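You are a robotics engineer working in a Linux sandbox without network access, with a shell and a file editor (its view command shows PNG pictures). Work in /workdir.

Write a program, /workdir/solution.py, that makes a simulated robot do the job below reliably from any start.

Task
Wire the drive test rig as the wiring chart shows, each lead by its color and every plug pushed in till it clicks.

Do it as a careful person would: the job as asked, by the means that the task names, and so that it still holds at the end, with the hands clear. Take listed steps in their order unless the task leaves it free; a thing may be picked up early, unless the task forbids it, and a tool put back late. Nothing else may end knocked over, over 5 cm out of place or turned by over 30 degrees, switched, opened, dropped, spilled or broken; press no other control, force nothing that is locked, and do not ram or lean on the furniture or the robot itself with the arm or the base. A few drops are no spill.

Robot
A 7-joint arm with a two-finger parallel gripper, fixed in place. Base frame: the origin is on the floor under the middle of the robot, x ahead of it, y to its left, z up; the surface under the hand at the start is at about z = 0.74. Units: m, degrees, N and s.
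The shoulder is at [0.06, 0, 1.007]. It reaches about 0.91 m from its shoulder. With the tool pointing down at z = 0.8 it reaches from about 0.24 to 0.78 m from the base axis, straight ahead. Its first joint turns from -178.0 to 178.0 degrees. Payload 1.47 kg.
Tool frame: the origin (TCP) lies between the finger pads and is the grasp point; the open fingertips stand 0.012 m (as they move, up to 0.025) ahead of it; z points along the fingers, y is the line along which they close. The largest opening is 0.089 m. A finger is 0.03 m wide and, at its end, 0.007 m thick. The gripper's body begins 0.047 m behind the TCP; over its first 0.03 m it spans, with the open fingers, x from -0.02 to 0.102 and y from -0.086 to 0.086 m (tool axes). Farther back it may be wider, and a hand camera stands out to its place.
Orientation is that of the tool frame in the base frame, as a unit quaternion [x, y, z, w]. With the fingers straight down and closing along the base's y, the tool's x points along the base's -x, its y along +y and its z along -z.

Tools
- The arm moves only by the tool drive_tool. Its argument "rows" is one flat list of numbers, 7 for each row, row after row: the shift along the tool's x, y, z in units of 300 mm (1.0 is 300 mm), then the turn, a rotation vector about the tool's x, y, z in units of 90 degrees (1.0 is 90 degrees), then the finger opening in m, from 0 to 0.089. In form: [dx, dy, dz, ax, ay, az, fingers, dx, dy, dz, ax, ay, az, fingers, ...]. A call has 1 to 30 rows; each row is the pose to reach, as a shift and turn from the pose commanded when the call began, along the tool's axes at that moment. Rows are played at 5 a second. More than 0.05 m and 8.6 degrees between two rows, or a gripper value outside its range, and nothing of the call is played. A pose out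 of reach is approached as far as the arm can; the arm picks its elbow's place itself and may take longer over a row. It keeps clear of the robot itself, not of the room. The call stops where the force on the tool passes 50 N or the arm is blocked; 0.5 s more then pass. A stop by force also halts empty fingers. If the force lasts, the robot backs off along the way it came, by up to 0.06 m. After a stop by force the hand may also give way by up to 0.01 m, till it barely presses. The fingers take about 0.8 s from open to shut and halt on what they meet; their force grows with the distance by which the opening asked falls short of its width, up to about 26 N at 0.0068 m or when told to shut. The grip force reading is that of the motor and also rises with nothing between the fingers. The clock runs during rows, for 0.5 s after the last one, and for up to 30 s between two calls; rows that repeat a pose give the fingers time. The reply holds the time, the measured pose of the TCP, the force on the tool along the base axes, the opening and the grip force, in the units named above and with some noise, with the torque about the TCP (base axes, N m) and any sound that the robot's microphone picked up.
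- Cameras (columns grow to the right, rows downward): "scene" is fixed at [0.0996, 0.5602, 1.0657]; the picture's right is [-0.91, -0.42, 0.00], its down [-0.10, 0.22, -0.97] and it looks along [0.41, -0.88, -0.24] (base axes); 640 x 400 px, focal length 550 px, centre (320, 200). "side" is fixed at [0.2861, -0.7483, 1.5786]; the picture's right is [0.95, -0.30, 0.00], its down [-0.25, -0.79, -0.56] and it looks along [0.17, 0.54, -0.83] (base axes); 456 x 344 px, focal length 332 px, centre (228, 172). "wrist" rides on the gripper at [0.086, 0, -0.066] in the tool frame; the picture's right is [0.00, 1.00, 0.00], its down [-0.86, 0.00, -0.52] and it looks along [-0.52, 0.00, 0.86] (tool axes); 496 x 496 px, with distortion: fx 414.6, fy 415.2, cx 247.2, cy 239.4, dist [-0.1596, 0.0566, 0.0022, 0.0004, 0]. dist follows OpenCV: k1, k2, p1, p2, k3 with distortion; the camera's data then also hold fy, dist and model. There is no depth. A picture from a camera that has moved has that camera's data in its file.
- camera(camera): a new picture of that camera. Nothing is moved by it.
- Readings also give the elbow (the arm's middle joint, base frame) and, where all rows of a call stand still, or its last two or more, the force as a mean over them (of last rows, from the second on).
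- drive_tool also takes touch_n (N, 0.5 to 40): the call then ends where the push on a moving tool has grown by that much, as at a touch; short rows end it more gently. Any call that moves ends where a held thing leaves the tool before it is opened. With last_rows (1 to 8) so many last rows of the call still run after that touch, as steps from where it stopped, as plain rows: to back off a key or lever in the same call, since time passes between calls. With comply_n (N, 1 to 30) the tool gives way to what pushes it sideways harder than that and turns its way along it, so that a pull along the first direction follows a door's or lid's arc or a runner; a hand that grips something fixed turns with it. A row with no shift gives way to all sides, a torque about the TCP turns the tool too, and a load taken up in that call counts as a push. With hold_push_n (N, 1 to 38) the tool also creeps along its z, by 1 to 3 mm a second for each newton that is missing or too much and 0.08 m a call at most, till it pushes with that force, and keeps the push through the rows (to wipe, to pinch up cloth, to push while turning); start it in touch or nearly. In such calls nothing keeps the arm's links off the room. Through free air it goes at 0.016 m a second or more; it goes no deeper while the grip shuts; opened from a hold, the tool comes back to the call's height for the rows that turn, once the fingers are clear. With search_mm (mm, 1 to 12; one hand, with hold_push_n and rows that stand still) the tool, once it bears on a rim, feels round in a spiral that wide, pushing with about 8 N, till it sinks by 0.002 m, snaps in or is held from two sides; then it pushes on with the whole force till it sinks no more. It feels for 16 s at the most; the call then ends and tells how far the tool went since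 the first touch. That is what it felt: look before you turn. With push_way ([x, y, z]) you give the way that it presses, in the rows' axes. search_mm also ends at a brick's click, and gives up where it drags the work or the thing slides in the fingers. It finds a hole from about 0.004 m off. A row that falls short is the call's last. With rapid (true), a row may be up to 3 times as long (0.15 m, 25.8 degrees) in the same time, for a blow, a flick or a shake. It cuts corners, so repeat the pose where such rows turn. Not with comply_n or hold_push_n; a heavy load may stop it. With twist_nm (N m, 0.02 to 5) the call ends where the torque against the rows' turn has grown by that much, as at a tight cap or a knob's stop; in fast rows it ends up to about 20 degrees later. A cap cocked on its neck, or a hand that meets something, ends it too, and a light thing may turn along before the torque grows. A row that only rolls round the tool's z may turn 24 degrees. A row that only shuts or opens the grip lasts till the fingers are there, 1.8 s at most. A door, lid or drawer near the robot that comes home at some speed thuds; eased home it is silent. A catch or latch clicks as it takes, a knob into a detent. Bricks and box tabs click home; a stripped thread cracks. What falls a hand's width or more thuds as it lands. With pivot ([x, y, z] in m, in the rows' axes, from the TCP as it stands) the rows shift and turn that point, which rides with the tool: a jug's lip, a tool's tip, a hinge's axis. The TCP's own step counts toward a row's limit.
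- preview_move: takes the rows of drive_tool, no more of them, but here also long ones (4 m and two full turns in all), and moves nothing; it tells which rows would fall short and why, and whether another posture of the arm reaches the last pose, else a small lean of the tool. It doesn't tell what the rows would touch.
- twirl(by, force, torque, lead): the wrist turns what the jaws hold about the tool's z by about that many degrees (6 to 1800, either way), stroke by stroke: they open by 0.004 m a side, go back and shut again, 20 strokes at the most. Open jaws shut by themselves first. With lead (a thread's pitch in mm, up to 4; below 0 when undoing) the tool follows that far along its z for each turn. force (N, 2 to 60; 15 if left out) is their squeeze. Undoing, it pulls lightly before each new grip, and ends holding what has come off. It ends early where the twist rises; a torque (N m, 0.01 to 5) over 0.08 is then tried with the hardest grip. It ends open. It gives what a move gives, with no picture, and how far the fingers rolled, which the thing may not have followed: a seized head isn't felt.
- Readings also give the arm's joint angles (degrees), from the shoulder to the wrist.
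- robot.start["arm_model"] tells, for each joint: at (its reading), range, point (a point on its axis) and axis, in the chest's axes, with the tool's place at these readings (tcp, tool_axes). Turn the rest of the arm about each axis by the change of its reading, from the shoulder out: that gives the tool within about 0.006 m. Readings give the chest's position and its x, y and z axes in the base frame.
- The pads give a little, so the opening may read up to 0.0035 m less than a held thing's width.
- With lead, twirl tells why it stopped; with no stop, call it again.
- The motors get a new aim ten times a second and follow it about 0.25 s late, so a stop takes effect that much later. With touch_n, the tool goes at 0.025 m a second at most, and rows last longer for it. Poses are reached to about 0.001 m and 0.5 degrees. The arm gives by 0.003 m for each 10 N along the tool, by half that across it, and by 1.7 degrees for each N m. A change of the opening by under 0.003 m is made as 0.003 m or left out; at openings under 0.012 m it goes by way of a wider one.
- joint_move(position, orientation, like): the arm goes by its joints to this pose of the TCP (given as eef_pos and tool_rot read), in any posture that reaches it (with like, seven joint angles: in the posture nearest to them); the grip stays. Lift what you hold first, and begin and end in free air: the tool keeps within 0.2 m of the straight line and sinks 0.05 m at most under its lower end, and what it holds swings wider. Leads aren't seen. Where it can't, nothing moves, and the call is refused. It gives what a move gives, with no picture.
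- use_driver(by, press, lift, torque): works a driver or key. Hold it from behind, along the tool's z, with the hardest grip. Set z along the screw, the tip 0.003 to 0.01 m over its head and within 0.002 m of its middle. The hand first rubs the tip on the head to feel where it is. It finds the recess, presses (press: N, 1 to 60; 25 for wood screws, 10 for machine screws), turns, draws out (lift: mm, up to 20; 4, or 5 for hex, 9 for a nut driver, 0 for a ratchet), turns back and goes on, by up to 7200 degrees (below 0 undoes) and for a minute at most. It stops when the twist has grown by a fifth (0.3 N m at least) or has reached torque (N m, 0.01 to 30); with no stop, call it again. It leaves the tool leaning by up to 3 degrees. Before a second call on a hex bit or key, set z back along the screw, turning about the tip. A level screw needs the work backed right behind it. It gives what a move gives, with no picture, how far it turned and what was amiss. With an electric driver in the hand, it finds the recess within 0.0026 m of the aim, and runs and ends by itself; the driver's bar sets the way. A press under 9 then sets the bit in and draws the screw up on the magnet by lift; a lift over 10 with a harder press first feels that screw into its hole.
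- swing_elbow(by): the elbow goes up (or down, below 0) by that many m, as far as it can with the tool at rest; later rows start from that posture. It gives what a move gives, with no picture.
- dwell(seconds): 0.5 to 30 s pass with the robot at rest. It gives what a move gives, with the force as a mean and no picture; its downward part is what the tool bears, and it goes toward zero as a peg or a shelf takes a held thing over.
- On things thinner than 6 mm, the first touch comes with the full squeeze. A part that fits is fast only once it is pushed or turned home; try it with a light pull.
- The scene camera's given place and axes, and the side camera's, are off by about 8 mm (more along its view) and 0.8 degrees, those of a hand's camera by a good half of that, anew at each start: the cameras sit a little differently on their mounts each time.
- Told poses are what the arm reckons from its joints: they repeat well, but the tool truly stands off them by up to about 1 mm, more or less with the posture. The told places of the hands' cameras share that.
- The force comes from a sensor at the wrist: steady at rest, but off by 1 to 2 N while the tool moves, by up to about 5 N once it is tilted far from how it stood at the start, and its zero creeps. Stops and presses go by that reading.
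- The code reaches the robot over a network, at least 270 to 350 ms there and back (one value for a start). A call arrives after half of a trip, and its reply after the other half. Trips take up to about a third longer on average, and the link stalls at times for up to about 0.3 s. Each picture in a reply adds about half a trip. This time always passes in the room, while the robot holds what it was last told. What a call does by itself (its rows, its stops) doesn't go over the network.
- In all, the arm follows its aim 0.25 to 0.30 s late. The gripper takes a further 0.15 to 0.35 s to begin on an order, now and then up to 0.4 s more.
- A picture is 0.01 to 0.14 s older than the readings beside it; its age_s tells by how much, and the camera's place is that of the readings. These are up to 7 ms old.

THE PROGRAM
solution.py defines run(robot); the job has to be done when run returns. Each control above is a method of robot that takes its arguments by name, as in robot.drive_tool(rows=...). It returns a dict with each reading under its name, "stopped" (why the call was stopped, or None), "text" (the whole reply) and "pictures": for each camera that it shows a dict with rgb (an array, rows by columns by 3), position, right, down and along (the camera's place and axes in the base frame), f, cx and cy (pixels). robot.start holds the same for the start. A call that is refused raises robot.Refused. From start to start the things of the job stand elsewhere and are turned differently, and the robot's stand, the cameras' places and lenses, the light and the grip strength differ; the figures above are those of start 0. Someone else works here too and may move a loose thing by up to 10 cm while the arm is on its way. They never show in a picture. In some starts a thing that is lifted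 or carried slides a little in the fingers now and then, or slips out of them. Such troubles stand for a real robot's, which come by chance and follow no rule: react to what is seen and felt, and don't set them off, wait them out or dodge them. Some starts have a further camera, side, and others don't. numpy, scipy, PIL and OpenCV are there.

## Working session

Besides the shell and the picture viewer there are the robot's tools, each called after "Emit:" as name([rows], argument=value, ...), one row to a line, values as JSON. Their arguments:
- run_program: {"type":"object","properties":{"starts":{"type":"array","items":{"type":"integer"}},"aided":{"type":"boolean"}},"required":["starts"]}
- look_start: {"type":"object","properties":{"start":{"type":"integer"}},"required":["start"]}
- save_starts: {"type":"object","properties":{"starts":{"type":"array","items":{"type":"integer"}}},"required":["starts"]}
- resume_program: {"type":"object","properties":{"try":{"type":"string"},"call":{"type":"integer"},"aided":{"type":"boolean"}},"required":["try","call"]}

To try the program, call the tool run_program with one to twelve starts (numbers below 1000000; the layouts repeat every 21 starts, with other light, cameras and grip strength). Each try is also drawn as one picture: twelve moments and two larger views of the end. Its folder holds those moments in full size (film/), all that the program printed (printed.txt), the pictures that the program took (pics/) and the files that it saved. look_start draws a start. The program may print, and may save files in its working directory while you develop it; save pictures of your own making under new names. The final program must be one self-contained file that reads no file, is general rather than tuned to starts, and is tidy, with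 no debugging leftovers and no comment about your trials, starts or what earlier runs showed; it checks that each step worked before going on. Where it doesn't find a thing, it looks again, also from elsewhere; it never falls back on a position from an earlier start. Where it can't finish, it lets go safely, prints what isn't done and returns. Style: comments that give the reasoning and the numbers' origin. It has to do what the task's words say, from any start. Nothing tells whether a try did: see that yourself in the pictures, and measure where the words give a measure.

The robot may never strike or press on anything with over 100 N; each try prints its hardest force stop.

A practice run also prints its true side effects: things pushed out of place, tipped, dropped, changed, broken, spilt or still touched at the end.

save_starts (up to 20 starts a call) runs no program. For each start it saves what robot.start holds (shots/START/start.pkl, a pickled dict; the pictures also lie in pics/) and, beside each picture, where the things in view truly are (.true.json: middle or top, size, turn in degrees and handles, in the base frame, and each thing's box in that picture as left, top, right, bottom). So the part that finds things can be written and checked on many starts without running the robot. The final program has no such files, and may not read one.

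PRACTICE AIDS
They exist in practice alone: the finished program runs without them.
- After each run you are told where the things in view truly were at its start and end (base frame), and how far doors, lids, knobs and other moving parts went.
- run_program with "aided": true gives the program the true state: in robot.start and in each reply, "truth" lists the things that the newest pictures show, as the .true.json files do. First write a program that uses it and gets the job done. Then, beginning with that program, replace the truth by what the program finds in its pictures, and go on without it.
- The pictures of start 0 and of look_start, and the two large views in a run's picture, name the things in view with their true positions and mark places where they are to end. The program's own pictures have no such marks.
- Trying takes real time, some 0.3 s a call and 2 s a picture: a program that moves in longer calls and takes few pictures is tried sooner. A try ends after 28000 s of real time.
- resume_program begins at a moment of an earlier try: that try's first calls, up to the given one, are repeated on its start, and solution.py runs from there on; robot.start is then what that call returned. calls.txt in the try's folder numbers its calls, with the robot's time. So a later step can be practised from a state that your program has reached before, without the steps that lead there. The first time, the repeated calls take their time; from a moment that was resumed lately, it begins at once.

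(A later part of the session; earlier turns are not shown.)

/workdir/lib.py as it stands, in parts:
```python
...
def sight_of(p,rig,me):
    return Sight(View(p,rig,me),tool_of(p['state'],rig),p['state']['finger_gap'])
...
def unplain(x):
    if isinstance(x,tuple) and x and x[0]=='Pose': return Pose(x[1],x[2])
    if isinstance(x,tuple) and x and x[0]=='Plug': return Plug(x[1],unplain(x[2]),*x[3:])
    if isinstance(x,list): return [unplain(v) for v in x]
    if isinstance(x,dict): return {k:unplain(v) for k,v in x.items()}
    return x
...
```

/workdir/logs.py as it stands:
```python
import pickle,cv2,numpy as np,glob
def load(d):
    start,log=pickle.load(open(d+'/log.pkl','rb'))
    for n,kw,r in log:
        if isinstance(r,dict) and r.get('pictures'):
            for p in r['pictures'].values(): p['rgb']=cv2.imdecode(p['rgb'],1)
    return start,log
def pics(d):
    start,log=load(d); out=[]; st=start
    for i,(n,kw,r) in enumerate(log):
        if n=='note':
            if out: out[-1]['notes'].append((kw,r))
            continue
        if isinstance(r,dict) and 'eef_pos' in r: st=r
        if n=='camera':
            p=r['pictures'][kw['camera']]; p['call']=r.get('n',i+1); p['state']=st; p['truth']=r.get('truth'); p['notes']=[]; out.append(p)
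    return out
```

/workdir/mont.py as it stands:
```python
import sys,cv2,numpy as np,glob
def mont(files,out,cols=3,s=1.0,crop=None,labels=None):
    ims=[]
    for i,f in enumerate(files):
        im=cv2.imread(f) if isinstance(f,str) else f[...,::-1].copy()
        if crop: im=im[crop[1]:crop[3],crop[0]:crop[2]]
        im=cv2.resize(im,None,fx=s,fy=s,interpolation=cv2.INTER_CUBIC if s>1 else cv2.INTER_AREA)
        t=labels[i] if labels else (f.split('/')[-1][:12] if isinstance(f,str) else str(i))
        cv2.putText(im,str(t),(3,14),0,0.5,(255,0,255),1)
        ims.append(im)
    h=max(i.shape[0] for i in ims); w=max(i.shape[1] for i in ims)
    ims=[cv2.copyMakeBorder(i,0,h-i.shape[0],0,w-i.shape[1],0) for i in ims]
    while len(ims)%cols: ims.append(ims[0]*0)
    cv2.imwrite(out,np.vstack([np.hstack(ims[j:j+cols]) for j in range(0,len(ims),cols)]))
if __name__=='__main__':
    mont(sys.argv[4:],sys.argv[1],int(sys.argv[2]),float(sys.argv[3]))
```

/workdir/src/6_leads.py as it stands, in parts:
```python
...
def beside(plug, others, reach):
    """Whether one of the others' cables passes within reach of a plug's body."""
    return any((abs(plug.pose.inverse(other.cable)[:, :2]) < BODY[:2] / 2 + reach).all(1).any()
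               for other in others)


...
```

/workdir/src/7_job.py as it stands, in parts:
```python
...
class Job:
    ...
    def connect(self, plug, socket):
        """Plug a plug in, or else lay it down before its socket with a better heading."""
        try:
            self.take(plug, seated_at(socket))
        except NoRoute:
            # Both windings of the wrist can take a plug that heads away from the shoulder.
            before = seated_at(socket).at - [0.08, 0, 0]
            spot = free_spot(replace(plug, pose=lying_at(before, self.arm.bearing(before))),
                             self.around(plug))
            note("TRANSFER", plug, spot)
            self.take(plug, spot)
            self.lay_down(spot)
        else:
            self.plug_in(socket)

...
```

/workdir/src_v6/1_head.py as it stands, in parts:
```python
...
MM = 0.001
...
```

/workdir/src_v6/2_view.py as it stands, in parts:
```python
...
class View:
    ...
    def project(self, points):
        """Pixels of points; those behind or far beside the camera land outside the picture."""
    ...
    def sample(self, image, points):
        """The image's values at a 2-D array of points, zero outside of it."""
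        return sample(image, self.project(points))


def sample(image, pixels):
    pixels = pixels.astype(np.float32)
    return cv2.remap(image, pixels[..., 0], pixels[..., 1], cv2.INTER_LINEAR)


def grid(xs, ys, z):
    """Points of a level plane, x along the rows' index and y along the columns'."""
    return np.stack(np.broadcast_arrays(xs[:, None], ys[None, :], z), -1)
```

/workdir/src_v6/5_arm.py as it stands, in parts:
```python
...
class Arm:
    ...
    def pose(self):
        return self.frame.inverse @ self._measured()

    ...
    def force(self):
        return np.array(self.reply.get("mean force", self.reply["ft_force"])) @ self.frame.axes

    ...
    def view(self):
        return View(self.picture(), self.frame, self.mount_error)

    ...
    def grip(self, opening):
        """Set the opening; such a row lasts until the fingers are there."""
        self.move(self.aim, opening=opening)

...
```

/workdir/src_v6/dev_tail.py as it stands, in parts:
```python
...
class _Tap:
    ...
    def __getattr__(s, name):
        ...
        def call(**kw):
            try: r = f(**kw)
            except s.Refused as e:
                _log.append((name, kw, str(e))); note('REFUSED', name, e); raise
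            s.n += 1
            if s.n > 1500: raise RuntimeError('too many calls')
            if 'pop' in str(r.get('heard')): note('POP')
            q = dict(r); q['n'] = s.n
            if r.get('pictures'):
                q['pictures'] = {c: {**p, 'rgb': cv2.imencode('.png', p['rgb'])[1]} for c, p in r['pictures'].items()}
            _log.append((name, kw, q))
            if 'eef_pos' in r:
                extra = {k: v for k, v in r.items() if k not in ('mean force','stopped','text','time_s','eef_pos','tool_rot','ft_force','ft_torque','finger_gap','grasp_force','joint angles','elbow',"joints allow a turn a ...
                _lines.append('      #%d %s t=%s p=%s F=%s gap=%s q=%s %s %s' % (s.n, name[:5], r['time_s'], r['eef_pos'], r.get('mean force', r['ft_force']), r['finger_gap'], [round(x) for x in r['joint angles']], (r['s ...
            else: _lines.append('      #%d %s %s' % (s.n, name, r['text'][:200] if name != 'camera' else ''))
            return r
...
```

Emit:
run_program(starts=[105,108,111,113,116,117,121,122,124,110])

```text
start 105: the program ran to its end; ended at 1253 s after 640 calls; force stops 0; side effects: none; picture: runs/030_start105/film.png
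truly, at the start (base frame, m): red lead middle [0.282, 0.014, 0.743]; red plug middle [0.377, 0.033, 0.747], turned -93.0 degrees; red plug middle [0.375, -0.015, 0.746], turned -93.0 degrees; black lead middle [0.397, 0.023, 0.743]; black plug middle [0.496, 0.001, 0.746], turned -117.0 degrees; black plug middle [0.475, -0.042, 0.746], turned -117.0 degrees; orange lead middle [0.349, -0.193, 0.743]; orange plug middle [0.449, -0.114, 0.746], turned -65.0 degrees; orange plug middle [0.475, -0.157, 0.746], turned -64.0 degrees; white lead middle [0.363, -0.204, 0.745]; white plug middle [0.458, -0.21, 0.747], turned -110.0 degrees; white plug middle [0.444, -0.257, 0.746], turned -109.0 degrees; blue lead middle [0.338, -0.394, 0.743]; blue plug middle [0.435, -0.326, 0.746], turned -67.0 degrees; blue plug middle [0.454, -0.37, 0.746], turned -67.0 degrees; yellow lead middle [0.399, -0.478, 0.743]
truly, at the end (base frame, m): red lead middle [0.515, 0.109, 0.762]; red plug middle [0.546, 0.103, 0.783], turned -90.0 degrees; red plug middle [0.546, 0.032, 0.782], turned -93.0 degrees; black lead middle [0.452, -0.059, 0.763]; black plug middle [0.547, -0.009, 0.782], turned -90.0 degrees; black plug middle [0.547, -0.108, 0.782], turned -90.0 degrees; orange lead middle [0.451, -0.183, 0.766]; orange plug middle [0.546, -0.049, 0.783], turned -89.0 degrees; orange plug middle [0.547, -0.311, 0.782], turned -91.0 degrees; white lead middle [0.459, -0.202, 0.767]; white plug middle [0.546, -0.187, 0.782], turned -92.0 degrees; white plug middle [0.547, -0.249, 0.782], turned -90.0 degrees; blue lead middle [0.445, -0.249, 0.768]; blue plug middle [0.549, -0.148, 0.782], turned -90.0 degrees; blue plug middle [0.549, -0.351, 0.782], turned -90.0 degrees; yellow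 lead middle [0.457, -0.443, 0.764]
bla whi gre red ora yel blu
Setback: something lay in the fingers' way.
All plugs are home.
wall 1311 cpu 203 calls 640

start 108: the program ran to its end; ended at 1052 s after 538 calls; force stops 0; side effects: none; picture: runs/030_start108/film.png
truly, at the start (base frame, m): red lead middle [0.395, 0.52, 0.743]; red plug middle [0.483, 0.559, 0.746], turned -81.0 degrees; red plug middle [0.491, 0.512, 0.746], turned -81.0 degrees; black lead middle [0.347, 0.387, 0.743]; black plug middle [0.445, 0.411, 0.746], turned -90.0 degrees; black plug middle [0.445, 0.363, 0.746], turned -90.0 degrees; orange lead middle [0.385, 0.344, 0.749]; orange plug middle [0.507, 0.355, 0.747], turned -91.0 degrees; orange plug middle [0.506, 0.307, 0.746], turned -92.0 degrees; white lead middle [0.413, 0.22, 0.743]; white plug middle [0.507, 0.199, 0.746], turned -117.0 degrees; white plug middle [0.485, 0.156, 0.746], turned -117.0 degrees; blue lead middle [0.374, 0.061, 0.743]; blue plug middle [0.492, 0.071, 0.746], turned -97.0 degrees; blue plug middle [0.486, 0.023, 0.746], turned -97.0 degrees; yellow lead middle [0.327, -0.01, 0.743]
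truly, at the end (base frame, m): red lead middle [0.455, 0.467, 0.765]; red plug middle [0.546, 0.503, 0.782], turned -90.0 degrees; red plug middle [0.546, 0.431, 0.782], turned -90.0 degrees; black lead middle [0.45, 0.34, 0.77]; black plug middle [0.547, 0.391, 0.782], turned -90.0 degrees; black plug middle [0.547, 0.292, 0.782], turned -90.0 degrees; orange lead middle [0.442, 0.226, 0.766]; orange plug middle [0.547, 0.351, 0.782], turned -89.0 degrees; orange plug middle [0.547, 0.089, 0.782], turned -90.0 degrees; white lead middle [0.456, 0.182, 0.763]; white plug middle [0.546, 0.212, 0.782], turned -90.0 degrees; white plug middle [0.546, 0.151, 0.782], turned -90.0 degrees; blue lead middle [0.445, 0.151, 0.763]; blue plug middle [0.548, 0.252, 0.782], turned -89.0 degrees; blue plug middle [0.548, 0.049, 0.782], turned -90.0 degrees; yellow lead middle [0.457, -0.043, 0.764]
blu red ora bla whi gre yel
All plugs are home.
wall 1005 cpu 152 calls 538

start 111: the program ran to its end; ended at 1213 s after 618 calls; force stops 0; side effects: none; picture: runs/030_start111/film.png
truly, at the start (base frame, m): red lead middle [0.541, -0.021, 0.743]; red plug middle [0.637, -0.026, 0.746], turned -108.0 degrees; red plug middle [0.623, -0.072, 0.746], turned -108.0 degrees; black lead middle [0.441, -0.104, 0.743]; black plug middle [0.536, -0.141, 0.746], turned -125.0 degrees; black plug middle [0.508, -0.181, 0.746], turned -125.0 degrees; orange lead middle [0.369, -0.19, 0.743]; orange plug middle [0.488, -0.242, 0.747], turned -123.0 degrees; orange plug middle [0.46, -0.28, 0.746], turned -124.0 degrees; white lead middle [0.486, -0.24, 0.743]; white plug middle [0.58, -0.261, 0.746], turned -117.0 degrees; white plug middle [0.558,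 -0.304, 0.746], turned -117.0 degrees; blue lead middle [0.347, -0.274, 0.743]; blue plug middle [0.446, -0.338, 0.746], turned -135.0 degrees; blue plug middle [0.412, -0.372, 0.746], turned -135.0 degrees; yellow lead middle [0.246, -0.411, 0.743]
truly, at the end (base frame, m): red lead middle [0.688, -0.098, 0.765]; red plug middle [0.777, -0.137, 0.782], turned -135.0 degrees; red plug middle [0.727, -0.188, 0.782], turned -135.0 degrees; black lead middle [0.596, -0.184, 0.762]; black plug middle [0.698, -0.216, 0.782], turned -135.0 degrees; black plug middle [0.628, -0.286, 0.782], turned -135.0 degrees; orange lead middle [0.499, -0.266, 0.761]; orange plug middle [0.67, -0.245, 0.782], turned -135.0 degrees; orange plug middle [0.485, -0.43, 0.782], turned -135.0 degrees; white lead middle [0.488, -0.298, 0.764]; white plug middle [0.572, -0.342, 0.782], turned -135.0 degrees; white plug middle [0.529, -0.385, 0.782], turned -137.0 degrees; blue lead middle [0.458, -0.316, 0.761]; blue plug middle [0.601, -0.316, 0.782], turned -134.0 degrees; blue plug middle [0.458, -0.459, 0.782], turned -135.0 degrees; yellow lead middle [0.328, -0.46, 0.764]
gre blu red bla yel whi ora
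All plugs are home.
wall 1224 cpu 192 calls 618

start 113: the program ran to its end; ended at 1408 s after 696 calls; force stops 0; side effects: none; picture: runs/030_start113/film.png
truly, at the start (base frame, m): red lead middle [0.38, 0.349, 0.743]; red plug middle [0.472, 0.378, 0.746], turned -87.0 degrees; red plug middle [0.474, 0.33, 0.746], turned -87.0 degrees; black lead middle [0.455, 0.449, 0.743]; black plug middle [0.556, 0.441, 0.746], turned -108.0 degrees; black plug middle [0.541, 0.395, 0.746], turned -108.0 degrees; orange lead middle [0.382, 0.274, 0.742]; orange plug middle [0.509, 0.293, 0.746], turned -92.0 degrees; orange plug middle [0.508, 0.245, 0.746], turned -92.0 degrees; white lead middle [0.466, 0.203, 0.743]; white plug middle [0.562, 0.201, 0.746], turned -105.0 degrees; white plug middle [0.549, 0.155, 0.746], turned -105.0 degrees; blue lead middle [0.415, 0.011, 0.745]; blue plug middle [0.5, 0.091, 0.746], turned -61.0 degrees; blue plug middle [0.523, 0.049, 0.746], turned -61.0 degrees; yellow lead middle [0.349, -0.022, 0.743]
truly, at the end (base frame, m): red lead middle [0.505, 0.467, 0.765]; red plug middle [0.596, 0.503, 0.782], turned -90.0 degrees; red plug middle [0.596, 0.431, 0.782], turned -90.0 degrees; black lead middle [0.501, 0.341, 0.765]; black plug middle [0.597, 0.391, 0.782], turned -90.0 degrees; black plug middle [0.597, 0.292, 0.782], turned -90.0 degrees; orange lead middle [0.491, 0.22, 0.76]; orange plug middle [0.597, 0.351, 0.782], turned -89.0 degrees; orange plug middle [0.597, 0.089, 0.782], turned -90.0 degrees; white lead middle [0.506, 0.182, 0.763]; white plug middle [0.596, 0.212, 0.782], turned -90.0 degrees; white plug middle [0.596, 0.151, 0.782], turned -90.0 degrees; blue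 lead middle [0.495, 0.147, 0.764]; blue plug middle [0.598, 0.252, 0.782], turned -90.0 degrees; blue plug middle [0.598, 0.049, 0.782], turned -90.0 degrees; yellow lead middle [0.508, -0.045, 0.766]
whi ora yel red gre blu bla
Setback: the fingers shut to 0.0 mm, not on the plug's sides.
Setback: the plug has slid too far back in the fingers.
All plugs are home.
wall 1470 cpu 242 calls 696

start 116: the program ran to its end; ended at 1346 s after 688 calls; force stops 0; side effects: none; picture: runs/030_start116/film.png
truly, at the start (base frame, m): red lead middle [0.408, 0.458, 0.743]; red plug middle [0.502, 0.479, 0.746], turned -92.0 degrees; red plug middle [0.5, 0.431, 0.746], turned -92.0 degrees; black lead middle [0.357, 0.296, 0.743]; black plug middle [0.451, 0.332, 0.746], turned -83.0 degrees; black plug middle [0.457, 0.284, 0.746], turned -83.0 degrees; orange lead middle [0.435, 0.256, 0.742]; orange plug middle [0.547, 0.317, 0.746], turned -108.0 degrees; orange plug middle [0.532, 0.271, 0.746], turned -108.0 degrees; white lead middle [0.434, 0.165, 0.743]; white plug middle [0.53, 0.162, 0.746], turned -106.0 degrees; white plug middle [0.516, 0.116, 0.746], turned -106.0 degrees; blue lead middle [0.383, 0.007, 0.743]; blue plug middle [0.485, 0.066, 0.746], turned -72.0 degrees; blue plug middle [0.5, 0.021, 0.746], turned -72.0 degrees; yellow lead middle [0.446, -0.102, 0.744]
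truly, at the end (base frame, m): red lead middle [0.505, 0.417, 0.765]; red plug middle [0.596, 0.453, 0.782], turned -90.0 degrees; red plug middle [0.596, 0.381, 0.782], turned -90.0 degrees; black lead middle [0.509, 0.267, 0.762]; black plug middle [0.596, 0.341, 0.782], turned -89.0 degrees; black plug middle [0.597, 0.242, 0.782], turned -90.0 degrees; orange lead middle [0.499, 0.159, 0.763]; orange plug middle [0.597, 0.301, 0.782], turned -90.0 degrees; orange plug middle [0.597, 0.04, 0.782], turned -91.0 degrees; white lead middle [0.506, 0.132, 0.763]; white plug middle [0.596, 0.162, 0.782], turned -90.0 degrees; white plug middle [0.596, 0.101, 0.782], turned -90.0 degrees; blue lead middle [0.495, 0.101, 0.762]; blue plug middle [0.598, 0.202, 0.782], turned -89.0 degrees; blue plug middle [0.598, 0.0, 0.782], turned -90.0 degrees; yellow lead middle [0.507, -0.093, 0.763]
whi blu yel gre red bla ora
Setback: the plug has slid too far back in the fingers.
Setback: something lay in the fingers' way.
Setback: something lay in the fingers' way.
Setback: the fingers shut to 2.7 mm, not on the plug's sides.
All plugs are home.
wall 1374 cpu 223 calls 688

start 117: the program ran to its end; ended at 1376 s after 680 calls; force stops 0; side effects: none; picture: runs/030_start117/film.png
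truly, at the start (base frame, m): red lead middle [0.376, 0.339, 0.743]; red plug middle [0.443, 0.412, 0.746], turned -55.0 degrees; red plug middle [0.466, 0.369, 0.746], turned -55.0 degrees; black lead middle [0.349, 0.362, 0.745]; black plug middle [0.442, 0.307, 0.747], turned -131.0 degrees; black plug middle [0.384, 0.269, 0.748], turned -140.0 degrees; orange lead middle [0.382, 0.26, 0.743]; orange plug middle [0.509, 0.236, 0.746], turned -112.0 degrees; orange plug middle [0.49, 0.191, 0.746], turned -115.0 degrees; white lead middle [0.347, 0.042, 0.744]; white plug middle [0.431, 0.092, 0.746], turned -71.0 degrees; white plug middle [0.439, 0.049, 0.746], turned -71.0 degrees; blue lead middle [0.37, -0.02, 0.744]; blue plug middle [0.483, -0.009, 0.746], turned -101.0 degrees; blue plug middle [0.487, -0.058, 0.746], turned -95.0 degrees; yellow lead middle [0.344, -0.154, 0.744]
truly, at the end (base frame, m): red lead middle [0.455, 0.367, 0.765]; red plug middle [0.546, 0.403, 0.782], turned -90.0 degrees; red plug middle [0.546, 0.331, 0.782], turned -90.0 degrees; black lead middle [0.452, 0.241, 0.764]; black plug middle [0.547, 0.291, 0.782], turned -90.0 degrees; black plug middle [0.546, 0.192, 0.783], turned -90.0 degrees; orange lead middle [0.44, 0.124, 0.762]; orange plug middle [0.546, 0.251, 0.782], turned -89.0 degrees; orange plug middle [0.546, -0.01, 0.782], turned -93.0 degrees; white lead middle [0.456, 0.086, 0.763]; white plug middle [0.546, 0.112, 0.782], turned -90.0 degrees; white plug middle [0.546, 0.051, 0.781], turned -91.0 degrees; blue lead middle [0.446, 0.05, 0.762]; blue plug middle [0.548, 0.152, 0.782], turned -90.0 degrees; blue plug middle [0.548, -0.051, 0.782], turned -90.0 degrees; yellow lead middle [0.457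, -0.144, 0.764]
whi ora blu red gre yel bla
Setback: something lay in the fingers' way.
Setback: something lay in the fingers' way.
Setback: something lay in the fingers' way.
Setback: something lay in the fingers' way.
All plugs are home.
wall 1393 cpu 235 calls 680

start 121: the program ran to its end; ended at 1160 s after 600 calls; force stops 0; side effects: none; picture: runs/030_start121/film.png
truly, at the start (base frame, m): red lead middle [0.329, 0.564, 0.743]; red plug middle [0.426, 0.564, 0.746], turned -105.0 degrees; red plug middle [0.414, 0.518, 0.746], turned -105.0 degrees; black lead middle [0.398, 0.486, 0.743]; black plug middle [0.498, 0.459, 0.746], turned -124.0 degrees; black plug middle [0.471, 0.419, 0.746], turned -124.0 degrees; orange lead middle [0.311, 0.329, 0.742]; orange plug middle [0.439, 0.334, 0.746], turned -98.0 degrees; orange plug middle [0.432, 0.287, 0.746], turned -98.0 degrees; white lead middle [0.418, 0.218, 0.743]; white plug middle [0.508, 0.252, 0.746], turned -83.0 degrees; white plug middle [0.513, 0.205, 0.746], turned -83.0 degrees; blue lead middle [0.309, 0.183, 0.743]; blue plug middle [0.42, 0.222, 0.747], turned -82.0 degrees; blue plug middle [0.426, 0.174, 0.746], turned -83.0 degrees; yellow lead middle [0.397, 0.086, 0.743]
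truly, at the end (base frame, m): red lead middle [0.455, 0.517, 0.766]; red plug middle [0.546, 0.553, 0.782], turned -90.0 degrees; red plug middle [0.546, 0.481, 0.782], turned -90.0 degrees; black lead middle [0.452, 0.386, 0.763]; black plug middle [0.547, 0.441, 0.782], turned -90.0 degrees; black plug middle [0.547, 0.342, 0.782], turned -90.0 degrees; orange lead middle [0.441, 0.272, 0.762]; orange plug middle [0.547, 0.401, 0.782], turned -89.0 degrees; orange plug middle [0.547, 0.14, 0.782], turned -91.0 degrees; white lead middle [0.456, 0.226, 0.764]; white plug middle [0.546, 0.262, 0.782], turned -88.0 degrees; white plug middle [0.546, 0.201, 0.782], turned -89.0 degrees; blue lead middle [0.446, 0.201, 0.763]; blue plug middle [0.548, 0.302, 0.782], turned -90.0 degrees; blue plug middle [0.548, 0.099, 0.782], turned -90.0 degrees; yellow lead middle [0.457, 0.007, 0.764]
yel bla ora gre whi blu red
Setback: the fingers shut to 2.7 mm, not on the plug's sides.
All plugs are home.
wall 1174 cpu 178 calls 600

start 122: the program ran to its end; ended at 1042 s after 549 calls; force stops 0; side effects: none; picture: runs/030_start122/film.png
truly, at the start (base frame, m): red lead middle [0.628, 0.021, 0.743]; red plug middle [0.702, -0.04, 0.746], turned -144.0 degrees; red plug middle [0.664, -0.068, 0.746], turned -144.0 degrees; black lead middle [0.481, -0.054, 0.743]; black plug middle [0.58, -0.073, 0.746], turned -115.0 degrees; black plug middle [0.56, -0.117, 0.746], turned -115.0 degrees; orange lead middle [0.508, -0.129, 0.742]; orange plug middle [0.633, -0.173, 0.746], turned -134.0 degrees; orange plug middle [0.6, -0.208, 0.746], turned -134.0 degrees; white lead middle [0.408, -0.255, 0.743]; white plug middle [0.497, -0.292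, 0.746], turned -127.0 degrees; white plug middle [0.468, -0.33, 0.746], turned -128.0 degrees; blue lead middle [0.282, -0.272, 0.743]; blue plug middle [0.382, -0.334, 0.746], turned -133.0 degrees; blue plug middle [0.349, -0.369, 0.746], turned -133.0 degrees; yellow lead middle [0.256, -0.388, 0.743]
truly, at the end (base frame, m): red lead middle [0.652, -0.063, 0.765]; red plug middle [0.742, -0.102, 0.782], turned -135.0 degrees; red plug middle [0.691, -0.152, 0.782], turned -135.0 degrees; black lead middle [0.56, -0.15, 0.762]; black plug middle [0.663, -0.181, 0.781], turned -135.0 degrees; black plug middle [0.593, -0.251, 0.782], turned -135.0 degrees; orange lead middle [0.462, -0.234, 0.761]; orange plug middle [0.635, -0.209, 0.782], turned -135.0 degrees; orange plug middle [0.45, -0.394, 0.782], turned -135.0 degrees; white lead middle [0.45, -0.264, 0.767]; white plug middle [0.536, -0.307, 0.782], turned -135.0 degrees; white plug middle [0.493, -0.351, 0.782], turned -135.0 degrees; blue lead middle [0.422, -0.279, 0.762]; blue plug middle [0.566, -0.28, 0.782], turned -135.0 degrees; blue plug middle [0.423, -0.424, 0.782], turned -136.0 degrees; yellow lead middle [0.283, -0.434, 0.768]
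gre yel blu whi ora bla red
All plugs are home.
wall 1092 cpu 174 calls 549

start 124: the program ran to its end; ended at 1441 s after 683 calls; force stops 1, the hardest at 292 N; side effects: none; picture: runs/030_start124/film.png
truly, at the start (base frame, m): red lead middle [0.367, 0.482, 0.743]; red plug middle [0.457, 0.515, 0.746], turned -85.0 degrees; red plug middle [0.462, 0.468, 0.746], turned -85.0 degrees; black lead middle [0.362, 0.335, 0.743]; black plug middle [0.444, 0.394, 0.746], turned -68.0 degrees; black plug middle [0.462, 0.35, 0.746], turned -68.0 degrees; orange lead middle [0.418, 0.245, 0.744]; orange plug middle [0.537, 0.293, 0.746], turned -77.0 degrees; orange plug middle [0.547, 0.247, 0.746], turned -78.0 degrees; white lead middle [0.459, 0.148, 0.75]; white plug middle [0.548, 0.176, 0.746], turned -86.0 degrees; white plug middle [0.552, 0.128, 0.746], turned -86.0 degrees; blue lead middle [0.375, 0.162, 0.743]; blue plug middle [0.48, 0.113, 0.746], turned -126.0 degrees; blue plug middle [0.456, 0.072, 0.746], turned -126.0 degrees; yellow lead middle [0.39, -0.023, 0.743]
truly, at the end (base frame, m): red lead middle [0.505, 0.467, 0.765]; red plug middle [0.596, 0.503, 0.782], turned -90.0 degrees; red plug middle [0.596, 0.431, 0.782], turned -90.0 degrees; black lead middle [0.502, 0.341, 0.765]; black plug middle [0.597, 0.391, 0.782], turned -90.0 degrees; black plug middle [0.597, 0.292, 0.782], turned -90.0 degrees; orange lead middle [0.495, 0.197, 0.764]; orange plug middle [0.596, 0.35, 0.782], turned -88.0 degrees; orange plug middle [0.597, 0.089, 0.782], turned -90.0 degrees; white lead middle [0.506, 0.188, 0.774]; white plug middle [0.596, 0.212, 0.782], turned -90.0 degrees; white plug middle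 [0.596, 0.151, 0.782], turned -90.0 degrees; blue lead middle [0.496, 0.159, 0.762]; blue plug middle [0.598, 0.252, 0.782], turned -89.0 degrees; blue plug middle [0.598, 0.05, 0.782], turned -91.0 degrees; yellow lead middle [0.508, -0.043, 0.764]
blu red gre whi ora bla yel
Setback: the fingers shut to 4.9 mm, not on the plug's sides.
Setback: the fingers shut to 3.2 mm, not on the plug's sides.
All plugs are home.
wall 1462 cpu 243 calls 683

start 110: the program ran to its end; ended at 1654 s after 790 calls; force stops 0; side effects: none; picture: runs/030_start110/film.png
truly, at the start (base frame, m): red lead middle [0.405, 0.546, 0.743]; red plug middle [0.501, 0.558, 0.746], turned -97.0 degrees; red plug middle [0.495, 0.511, 0.746], turned -97.0 degrees; black lead middle [0.461, 0.475, 0.743]; black plug middle [0.559, 0.508, 0.746], turned -100.0 degrees; black plug middle [0.551, 0.46, 0.746], turned -100.0 degrees; orange lead middle [0.433, 0.364, 0.742]; orange plug middle [0.556, 0.406, 0.746], turned -77.0 degrees; orange plug middle [0.56, 0.358, 0.746], turned -81.0 degrees; white lead middle [0.46, 0.296, 0.743]; white plug middle [0.551, 0.303, 0.746], turned -104.0 degrees; white plug middle [0.552, 0.254, 0.746], turned -103.0 degrees; blue lead middle [0.402, 0.126, 0.743]; blue plug middle [0.519, 0.141, 0.746], turned -94.0 degrees; blue plug middle [0.516, 0.094, 0.746], turned -94.0 degrees; yellow lead middle [0.425, 0.031, 0.743]
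truly, at the end (base frame, m): red lead middle [0.506, 0.515, 0.762]; red plug middle [0.596, 0.553, 0.782], turned -90.0 degrees; red plug middle [0.596, 0.481, 0.781], turned -90.0 degrees; black lead middle [0.508, 0.456, 0.757]; black plug middle [0.594, 0.442, 0.782], turned -92.0 degrees; black plug middle [0.574, 0.433, 0.749], turned 160.0 degrees; orange lead middle [0.49, 0.269, 0.762]; orange plug middle [0.597, 0.401, 0.782], turned -90.0 degrees; orange plug middle [0.597, 0.139, 0.782], turned -90.0 degrees; white lead middle [0.506, 0.232, 0.763]; white plug middle [0.596, 0.262, 0.782], turned -90.0 degrees; white plug middle [0.596, 0.201, 0.782], turned -90.0 degrees; blue lead middle [0.495, 0.201, 0.763]; blue plug middle [0.598, 0.302, 0.782], turned -90.0 degrees; blue plug middle [0.598, 0.099, 0.782], turned -90.0 degrees; yellow lead middle [0.507, 0.006, 0.764]
whi red blu bla ora yel gre
Setback: something lay in the fingers' way.
Setback: something lay in the fingers' way.
Setback: the way was blocked.
Setback: something lay in the fingers' way.
Setback: something lay in the fingers' way.
Not done: the black plug is not home in CONTROLLER PWR.
wall 1649 cpu 295 calls 790
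```

```bash
cd /workdir; n=$(grep -m1 '292 N' runs/030_start124/log.txt | awk '{print substr($1,2)}'); echo $n; awk -v a=$((n-9)) -v b=$((n+5)) '/^ +#[0-9]+ /{n=substr($1,2)+0} n>=a && n<=b' runs/030_start124/log.txt | grep -v '^costs\|^stock\|camer' | sed 's/  */ /g' | cut -c1-330; cat runs/030_start124/loud.txt | cut -c1-150
```

```text
126
 #118 preview_move every row is in reach
 #119 drive t=240.5 p=[0.4056, 0.5031, 1.047] F=[0.1, 0.5, 0.3] gap=0.0886 q=[42, 38, 20, 51, -4, 98, -122] 
order [blue, red, green, white, orange, black, yellow]
connect CONTROLLER DATA blue<[-168.6 -375.4 6.5] y-30.0 p-0.0 r0.0>0.74
swings {1: inf, -1: 1.874} -1 True
 #121 preview_move every row is in reach
 #122 drive t=257.1 p=[0.4236, 0.1384, 0.8255] F=[-0.2, 0.4, 0.2] gap=0.0255 q=[15, -4, 8, 149, -15, 29, -114] 
take blue<[-168.5 -376.1 6.5] y-30.5 p-2.5 r-0.2>0.78 0.39088774 [ 0.0005 -0.0006 -0. -0.1744 2.5306 -0.5046] [10, 0.005] 0.846 0.768 [12.92 -7.61 0. ]
 #124 drive t=260.1 p=[0.439, 0.1293, 0.8126] F=[-0.1, 0.7, -0.2] gap=0.0255 q=[14, 0, 7, 148, -18, 27, -113] 
 #125 drive t=264.2 p=[0.4319, 0.1332, 0.7721] F=[0.0, 0.6, -0.3] gap=0.0255 q=[15, 7, 5, 149, -25, 20, -106] 
 #126 drive t=265.7 p=[0.425, 0.1325, 0.7691] F=[-0.28, 1.56, 3.92] gap=0.0049 q=[14, 7, 7, 148, -22, 23, -108] stopped in row 1: the force on the tool passed its limit at 292 N (the readings are from a {'stops so far': '1, the hardest at 292 N'}
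TROUBLE the fingers shut to 4.9 mm, not on the plug's sides
 #127 drive t=267.3 p=[0.4237, 0.1305, 0.7689] F=[-0.19, -0.58, 2.25] gap=0.0262 q=[14, 7, 6, 148, -22, 23, -108] {'stops so far': '1, the hardest at 292 N'}
 #128 drive t=276.8 p=[0.4156, 0.1373, 0.9798] F=[-0.4, 0.4, -0.5] gap=0.0259 q=[17, -20, 7, 135, -6, 62, -122] {'stops so far': '1, the hardest at 292 N'}
 #129 preview_move every row is in reach
 #130 drive t=280.8 p=[0.4123, -0.1313, 1.0461] F=[0.8, 0.7, 1.0] gap=0.0889 q=[5, -13, -24, 115, -2, 87, -161] {'stops so far': '1, the hardest at 292 N'}
#81 TUG blue<[ -79.2 -401.5    6.5] y-40.0 p-0.0 r0.0>0.89 <[-138.9 -354.7   28.9] y-30.0 p-12.0 r0.0> 2.089 [0. 0. 0.] [-45. -30.   0.]
#101 TUG blue<[-103.8 -402.7    6.5] y-20.0 p-0.0 r0.0>0.80 <[-164.1 -381.7   28.9] y-15.0 p-12.0 r0.0> 2.145 [0. 0. 0.] [-70.  30.   0.]
#126 TROUBLE the fingers shut to 4.9 mm, not on the plug's sides
#151 SLID blue [ 0.0011 -0.      0.0004 -0.      3.6765 -0.    ]
#316 TUG white<[ -99.3 -325.     6.5] y-30.0 p-0.0 r0.0>0.80 <[-193.4 -252.9   26.3] y-24.0 p0.0 r0.0> 2.391 [0. 0. 0.] [-70.  75.   0.]
#341 DRAW white 31.135 [0. 0. 0.]
#345 SLID white [-0.0034 -0.      0.0029 -0.     -2.0584  0.    ]
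#437 TUG orange<[-102.  -158.5    6.5] y100.0 p0.0 r0.0>0.89 <[ -94.3 -204.8   26.3] y-85.0 p0.0 r0.0> 1.935 [0. 0. 0.] [-70. -75.   0.]
#459 TUG orange<[ -68.4 -250.9    6.5] y40.0 p0.0 r0.0>0.91 <[-186.1 -282.3   26.3] y-50.0 p0.0 r0.0> 3.539 [0. 0. 0.] [-70.  30.   0.]
#466 HOOKED <[-258.4 -253.1  218.5] y-50.0 p-0.2 r0.1> [ 2.1  0.5 -2. ]
#554 DRAW black 35.896 [-19.54  22.76   0.  ]
#621 TROUBLE the fingers shut to 3.2 mm, not on the plug's sides
```

```bash
cd /workdir; python - <<'E'
from lib import *
st,log=load('runs/030_start124')
for name,kw,r in log:
    if isinstance(r,dict) and r.get('n') in (125,126): print(kw if r['n']==126 else ''); print(r['text'][:900]); print()
E
cat t_close.py | head -5; python t_close.py 030:124:123
```

```text
time_s: 264.2
eef_pos: [0.4319, 0.1332, 0.7721]
tool_rot: [0.265, 0.96, -0.024, 0.083]
ft_force: [0.0, 0.6, -0.3]
ft_torque: [-0.08, -0.02, 0.0]
finger_gap: 0.0255
grasp_force: 0.1
joint angles: [14.8, 6.9, 5.4, 148.7, -25.2, 20.1, -105.6]
elbow: [0.1429, 0.027, 1.292]
joints allow a turn about the tool's z of: [290.0, -70.0]
chest position: [0.0, 0.0001, 1.007]
chest axes: [[1.0, 0.0, 0.0], [0.0, 1.0, 0.0], [0.0, 0.0, 1.0]]

{'rows': [1.8503717077085943e-16, 1.8503717077085943e-16, 0.0, 5.1888336877149316e-18, -8.834874115176445e-18, -2.4475304854166724e-19, 0.0]}
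time_s: 265.7
eef_pos: [0.425, 0.1325, 0.7691]
tool_rot: [0.266, 0.961, -0.037, 0.06]
ft_force: [-1.0, 0.3, 2.4]
mean force: [-0.28, 1.56, 3.92]
ft_torque: [-0.14, 0.02, 0.01]
finger_gap: 0.0049
grasp_force: 0.1
joint angles: [14.4, 7.3, 6.6, 147.9, -21.6, 23.3, -108.4]
elbow: [0.145, 0.0282, 1.291]
joints allow a turn about the tool's z of: [290.0, -70.0]
chest position: [0.0002, 0.0001, 1.007]
chest axes: [[1.0, 0.0, -0.0002], [0.0, 1.0, 0.0], [0.0002, 0.0, 1.0]]
stops so far: 1, the hardest at 292 N
stopped in row 1: the force on the tool passed its limit at 292 N (the readings are from after the stop); the commanded pose is now the measured one

# usage: t_close.py run:start:call ... : close look before a take, with the fitted plug
from lib import *
import sys
ims=[]
for a in sys.argv[1:]:
```

View /workdir/v/a.png

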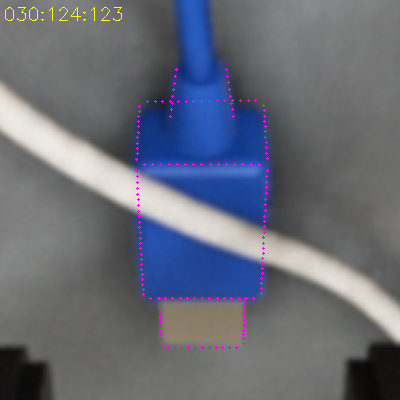

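```bash
cd /workdir; cat > v/b4.py <<'E'
def body(job):
    arm = job.arm; ims = []
    for o in (None, 0.023, 0.020, 0.017, 0.014, 0.0):
        if o is not None: arm.grip(o)
        print(o, arm.gap, arm.force.round(1), arm.reply['grasp_force'], arm.reply['ft_torque'], (arm.pose.at / MM).round(1), arm.reply['stopped'])
        v = arm.view(); c = v.project(arm.pose([0, 0, 0.02])).astype(int)
        ims.append(cv2.resize(v.rgb[c[1] - 100:c[1] + 60, c[0] - 80:c[0] + 80], None, fx=2, fy=2, interpolation=cv2.INTER_CUBIC))
    cv2.imwrite('steps.png', np.hstack(ims)[..., ::-1])
E
python mkres.py runs/030_start124 125 v/b4.py; ./build.sh src/exp.py src/dev_tail.py
```

```text
['MOTOR DRIVER DATA']
```

Emit:
resume_program(try="030_start124", call=125)

```text
start 124: the program ran to its end; ended at 277 s after 11 calls; force stops 0; side effects: rig data lead a is still touched; rig gyro lead is still touched; picture: runs/031_start124/film.png
truly, at the start (base frame, m): red lead middle [0.367, 0.482, 0.743]; red plug middle [0.457, 0.515, 0.746], turned -85.0 degrees; red plug middle [0.462, 0.468, 0.746], turned -85.0 degrees; black lead middle [0.362, 0.335, 0.743]; black plug middle [0.444, 0.394, 0.746], turned -68.0 degrees; black plug middle [0.462, 0.35, 0.746], turned -68.0 degrees; orange lead middle [0.418, 0.245, 0.744]; orange plug middle [0.537, 0.293, 0.746], turned -77.0 degrees; orange plug middle [0.547, 0.247, 0.746], turned -78.0 degrees; white lead middle [0.459, 0.148, 0.75]; white plug middle [0.548, 0.176, 0.746], turned -86.0 degrees; white plug middle [0.552, 0.128, 0.746], turned -86.0 degrees; blue lead middle [0.375, 0.162, 0.743]; blue plug middle [0.48, 0.113, 0.746], turned -126.0 degrees; blue plug middle [0.456, 0.072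, 0.746], turned -126.0 degrees; yellow lead middle [0.39, -0.023, 0.743]
truly, at the end (base frame, m): red lead middle [0.367, 0.482, 0.743]; red plug middle [0.457, 0.515, 0.746], turned -85.0 degrees; red plug middle [0.462, 0.468, 0.746], turned -85.0 degrees; black lead middle [0.362, 0.335, 0.743]; black plug middle [0.444, 0.394, 0.746], turned -68.0 degrees; black plug middle [0.462, 0.35, 0.746], turned -68.0 degrees; orange lead middle [0.4, 0.193, 0.743]; orange plug middle [0.499, 0.27, 0.746], turned -61.0 degrees; orange plug middle [0.522, 0.236, 0.746], turned -76.0 degrees; white lead middle [0.413, 0.165, 0.759]; white plug middle [0.505, 0.176, 0.746], turned -97.0 degrees; white plug middle [0.491, 0.137, 0.748], turned -100.0 degrees; blue lead middle [0.43, 0.079, 0.754]; blue plug middle [0.446, 0.125, 0.748], turned -121.0 degrees; blue plug middle [0.598, 0.05, 0.782], turned -90.0 degrees; yellow lead middle [0.39, -0.023, 0.743]
None 0.0255 [-0.   0.6 -0.3] 0.1 [-0.08, -0.02, 0.0] [-178.7 -370.    32.3] None
0.023 0.0224 [-0.2  0.6 -0.3] 0.2 [-0.04, -0.04, 0.01] [-178.5 -370.    32.4] None
0.02 0.0199 [-0.2  0.6 -0.2] 0.8 [-0.08, -0.07, 0.01] [-178.6 -370.    32.4] None
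0.017 0.0178 [-0.2  0.6 -0.3] 3.3 [-0.06, -0.03, 0.01] [-178.6 -370.    32.3] None
0.014 0.0171 [-0.   0.4 -0.1] 16.6 [-0.11, -0.04, -0.01] [-178.4 -370.1   32.7] None
0.0 0.0171 [ 0.   0.4 -0.2] 27.9 [-0.05, -0.04, 0.01] [-178.4 -370.2   32.7] None
wall 19 cpu 1 calls 11
```

```bash
cd /workdir; cp runs/031_start124/steps.png v/a.png; python -c "
import cv2;a=cv2.imread('runs/031_start124/film.png');print(a.shape)"; ls runs/031_start124/film
```

```text
(1000, 1280, 3)
00_0s.png
01_22s.png
02_34s.png
03_51s.png
04_74s.png
05_96s.png
06_108s.png
07_130s.png
08_154s.png
09_201s.png
10_229s.png
11_277s.png
```

View /workdir/v/a.png

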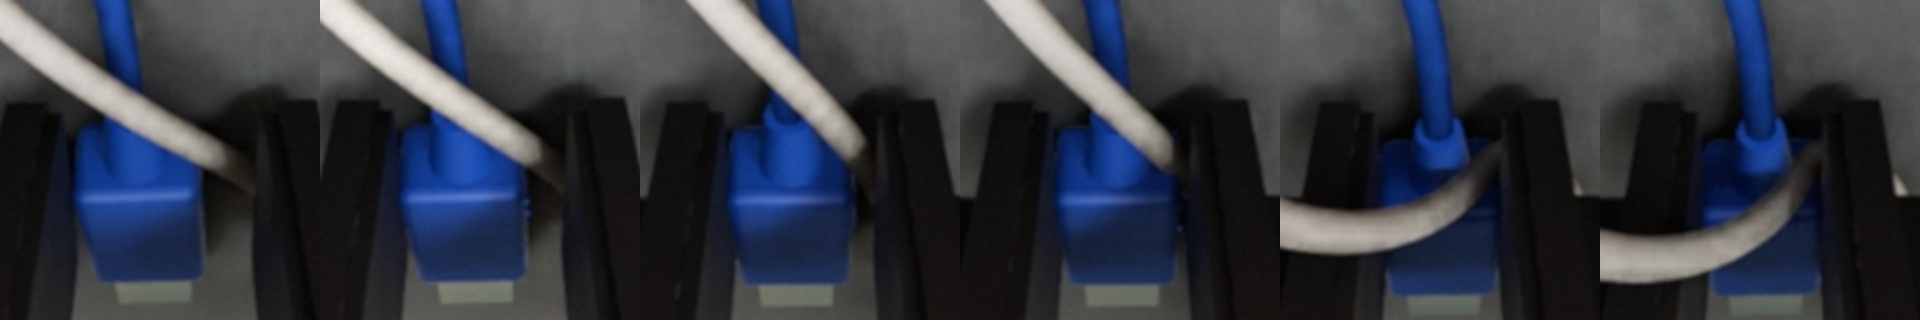

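```bash
cd /workdir; cat > t_cover.py <<'E'
from lib import *
import sys,os
R=[]
for d in sorted(sum((glob.glob(f'runs/{r}*') for r in sys.argv[1:]),[])):
    st,log=load(d); state=st; cur=None; pic=None
    for name,kw,r in log:
        if name=='note':
            if kw=='stock': S=unplain(r); cur=None
            if kw=='take':
                u=unplain(r); seen=u[0]; pic['state']=pstate
                others=[p for p in S[0] if p.colour!=seen.colour and beside(seen,[p],0.012)]
                cur=dict(d=d[5:],call=pn,colour=seen.colour,hold=u[3],cost=u[5],slide=u[6],out=[],near=[(p.colour,bool(p.socket)) for p in others],cover=0)
                if others:
                    sg=sight_of(pic,S[2],S[3]); pts=seen.pose(grid(np.arange(12,-27,-1)*MM,np.array([-2,0,2])*MM,0.005))
                    ev=np.max([sg.view.sample(sg.shares[p.colour]-sg.shares[seen.colour],pts).mean(1) for p in others],0)
                    cur['cover']=float(np.convolve(ev,np.ones(3)/3,'valid').max()); cur['where']=11-int(np.convolve(ev,np.ones(3)/3,'valid').argmax())
                R.append(cur)
            elif cur and kw.isupper(): cur['out'].append(kw if kw!='TROUBLE' else r[0][:22])
        elif isinstance(r,dict):
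            if 'eef_pos' in r: state=r
            if name=='camera': pic=r['pictures']['wrist']; pstate=state; pn=r['n']
print(len(R),sum(bool(r['near']) for r in R))
for r in R:
    if r['cover']>0.3 or set(r['out'])-{'SLID','DRAW','BLOCKED','FELT','FLIP','TUG','DOUBT','TRANSFER','MISSING','UNSOUND','PRESS','TAUT'}:
        print('%-12s %3d %-3s c%.1f@%-3s %s %.1f'%(r['d'].replace('start',''),r['call'],r['colour'][:3],r['cover'],r.get('where'),r['hold'][0],r['cost']),int(np.linalg.norm(r['slide'][:2])),'s' if r['slide'][2] else '',*{c[:3]+'SL'[not s] for c,s in r['near']},*r['out'])
pickle.dump(R,open('v/cover.pkl','wb'))
E
python t_cover.py 021 022 024 030
cat > v/b4.py <<'E'
def body(job):
    arm = job.arm
    arm.grip(0.0); print(arm.gap, arm.reply['stopped'])
E
python mkres.py runs/030_start124 125 v/b4.py; ./build.sh src/exp.py src/dev_tail.py
```

```text
603 117
021_21       600 gre c-0.8@-10 10 1.5 30  yelS the fingers shut to 0.
021_24       404 yel c0.0@None 0 0.0 0  the way was blocked
021_27       425 blu c1.0@-8  10 1.5 30  whiS oraS DRAW SLID BLOCKED SLID FELT
021_29       534 gre c0.0@None 30 1.0 0  SLID BLOCKED SLID FELT BLOCKED the plug did not go in
021_34       369 ora c-1.0@11  10 1.3 12 s bluS something lay in the f
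021_40       504 gre c1.0@9   10 0.7 29  yelS DRAW
022_42        83 red c-1.0@11  0 1.0 15  blaL something lay in the f
022_44       281 bla c1.0@-17 0 1.4 15  oraS TUG FLIP
022_44       502 gre c1.0@10  0 1.3 29  yelS TUG
022_45       404 yel c0.0@None 0 0.0 0  the way was blocked
022_46       212 bla c1.0@-18 0 1.3 15  oraS TUG
022_54       167 blu c0.0@None 0 0.0 0  SLID HOOKED
022_54       310 bla c-0.6@-11 0 0.3 29  oraS the fingers shut to 2.
022_61       532 gre c1.0@9   10 0.6 29  yelS DRAW SLID
024_49       386 blu c0.9@-21 0 0.4 48 s whiS oraS something lay in the f
024_51       359 blu c0.9@3   10 0.4 30  whiS oraS DRAW
024_52       346 blu c1.0@0   0 1.1 29  whiS oraS DRAW
024_56       501 gre c1.0@9   0 0.6 30  yelS DRAW
024_62       366 blu c1.0@-10 0 1.4 29  whiS oraS TUG
024_82       374 ora c1.0@-19 0 0.8 30  bluS whiS SLID BLOCKED SLID FELT
024_82       545 gre c1.0@9   10 0.5 29  yelS DRAW
024_84        83 red c-1.0@-25 0 1.1 14  blaL something lay in the f
024_84       596 gre c-0.9@-10 10 1.2 29  yelS something lay in the f
030_105      400 ora c-0.8@-25 0 0.8 11 s whiS something lay in the f
030_110      449 bla c-1.0@-11 10 2.4 0  redS JOLT the way was blocked HOOKED
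030_113      237 yel c1.0@-15 10 0.2 0  bluL greL the fingers shut to 0.
030_113      257 yel c0.9@-23 0 0.7 0  bluL greL DRAW SLID the plug has slid too 
030_113      540 blu c1.0@-16 0 1.4 14  greS TUG
030_116      283 gre c0.0@None 0 0.0 0  BLOCKED SLID FELT BLOCKED SLID the plug has slid too 
030_116      505 ora c-1.0@11  0 1.2 0  blaS TUG something lay in the f
030_116      622 ora c-1.0@11  10 1.8 30  blaS the fingers shut to 2.
030_117      223 blu c0.8@-25 0 1.5 14  whiS oraS TUG TAUT
030_117      247 blu c-0.9@-25 10 1.3 14  whiS oraS something lay in the f
030_117      302 blu c0.8@4   0 1.9 30  whiS something lay in the f
030_117      321 blu c0.7@7   0 2.4 29  whiS something lay in the f
030_117      340 blu c0.4@11  10 1.8 30  whiS something lay in the f
030_121      404 blu c0.8@-5  10 1.1 30  whiS oraS the fingers shut to 2.
030_121      484 blu c0.4@11  20 1.0 29  whiS oraS DRAW SLID
030_124      123 blu c1.0@-1  10 0.8 15  whiL the fingers shut to 4.
030_124      551 bla c1.0@1   0 0.3 30  oraS DRAW
030_124      618 yel c0.4@-11 10 1.1 29  greS the fingers shut to 3.
030_124      638 yel c0.9@-22 0 1.0 0  greS
['MOTOR DRIVER DATA']
```

Emit:
resume_program(try="030_start124", call=125)

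```text
start 124: the program ran to its end; ended at 266 s after 1 calls; force stops 1, the hardest at 292 N; side effects: rig power two lead is still touched; picture: runs/032_start124/film.png
truly, at the start (base frame, m): red lead middle [0.367, 0.482, 0.743]; red plug middle [0.457, 0.515, 0.746], turned -85.0 degrees; red plug middle [0.462, 0.468, 0.746], turned -85.0 degrees; black lead middle [0.362, 0.335, 0.743]; black plug middle [0.444, 0.394, 0.746], turned -68.0 degrees; black plug middle [0.462, 0.35, 0.746], turned -68.0 degrees; orange lead middle [0.418, 0.245, 0.744]; orange plug middle [0.537, 0.293, 0.746], turned -77.0 degrees; orange plug middle [0.547, 0.247, 0.746], turned -78.0 degrees; white lead middle [0.459, 0.148, 0.75]; white plug middle [0.548, 0.176, 0.746], turned -86.0 degrees; white plug middle [0.552, 0.128, 0.746], turned -86.0 degrees; blue lead middle [0.375, 0.162, 0.743]; blue plug middle [0.48, 0.113, 0.746], turned -126.0 degrees; blue plug middle [0.456, 0.072, 0.746], turned -126.0 degrees; yellow lead middle [0.39, -0.023, 0.743]
truly, at the end (base frame, m): red lead middle [0.367, 0.482, 0.743]; red plug middle [0.457, 0.515, 0.746], turned -85.0 degrees; red plug middle [0.462, 0.468, 0.746], turned -85.0 degrees; black lead middle [0.362, 0.335, 0.743]; black plug middle [0.444, 0.394, 0.746], turned -68.0 degrees; black plug middle [0.462, 0.35, 0.746], turned -68.0 degrees; orange lead middle [0.432, 0.179, 0.744]; orange plug middle [0.499, 0.272, 0.746], turned -52.0 degrees; orange plug middle [0.536, 0.269, 0.746], turned -50.0 degrees; white lead middle [0.423, 0.211, 0.746]; white plug middle [0.509, 0.177, 0.747], turned -123.0 degrees; white plug middle [0.498, 0.155, 0.746], turned -114.0 degrees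; blue lead middle [0.446, 0.131, 0.755]; blue plug middle [0.428, 0.305, 0.747], turned -12.0 degrees; blue plug middle [0.598, 0.05, 0.782], turned -90.0 degrees; yellow lead middle [0.39, -0.023, 0.743]
0.0049 stopped in row 1: the force on the tool passed its limit at 292 N (the readings are from after the stop); the commanded pose is now the measured one
wall 3 cpu 1 calls 1
```

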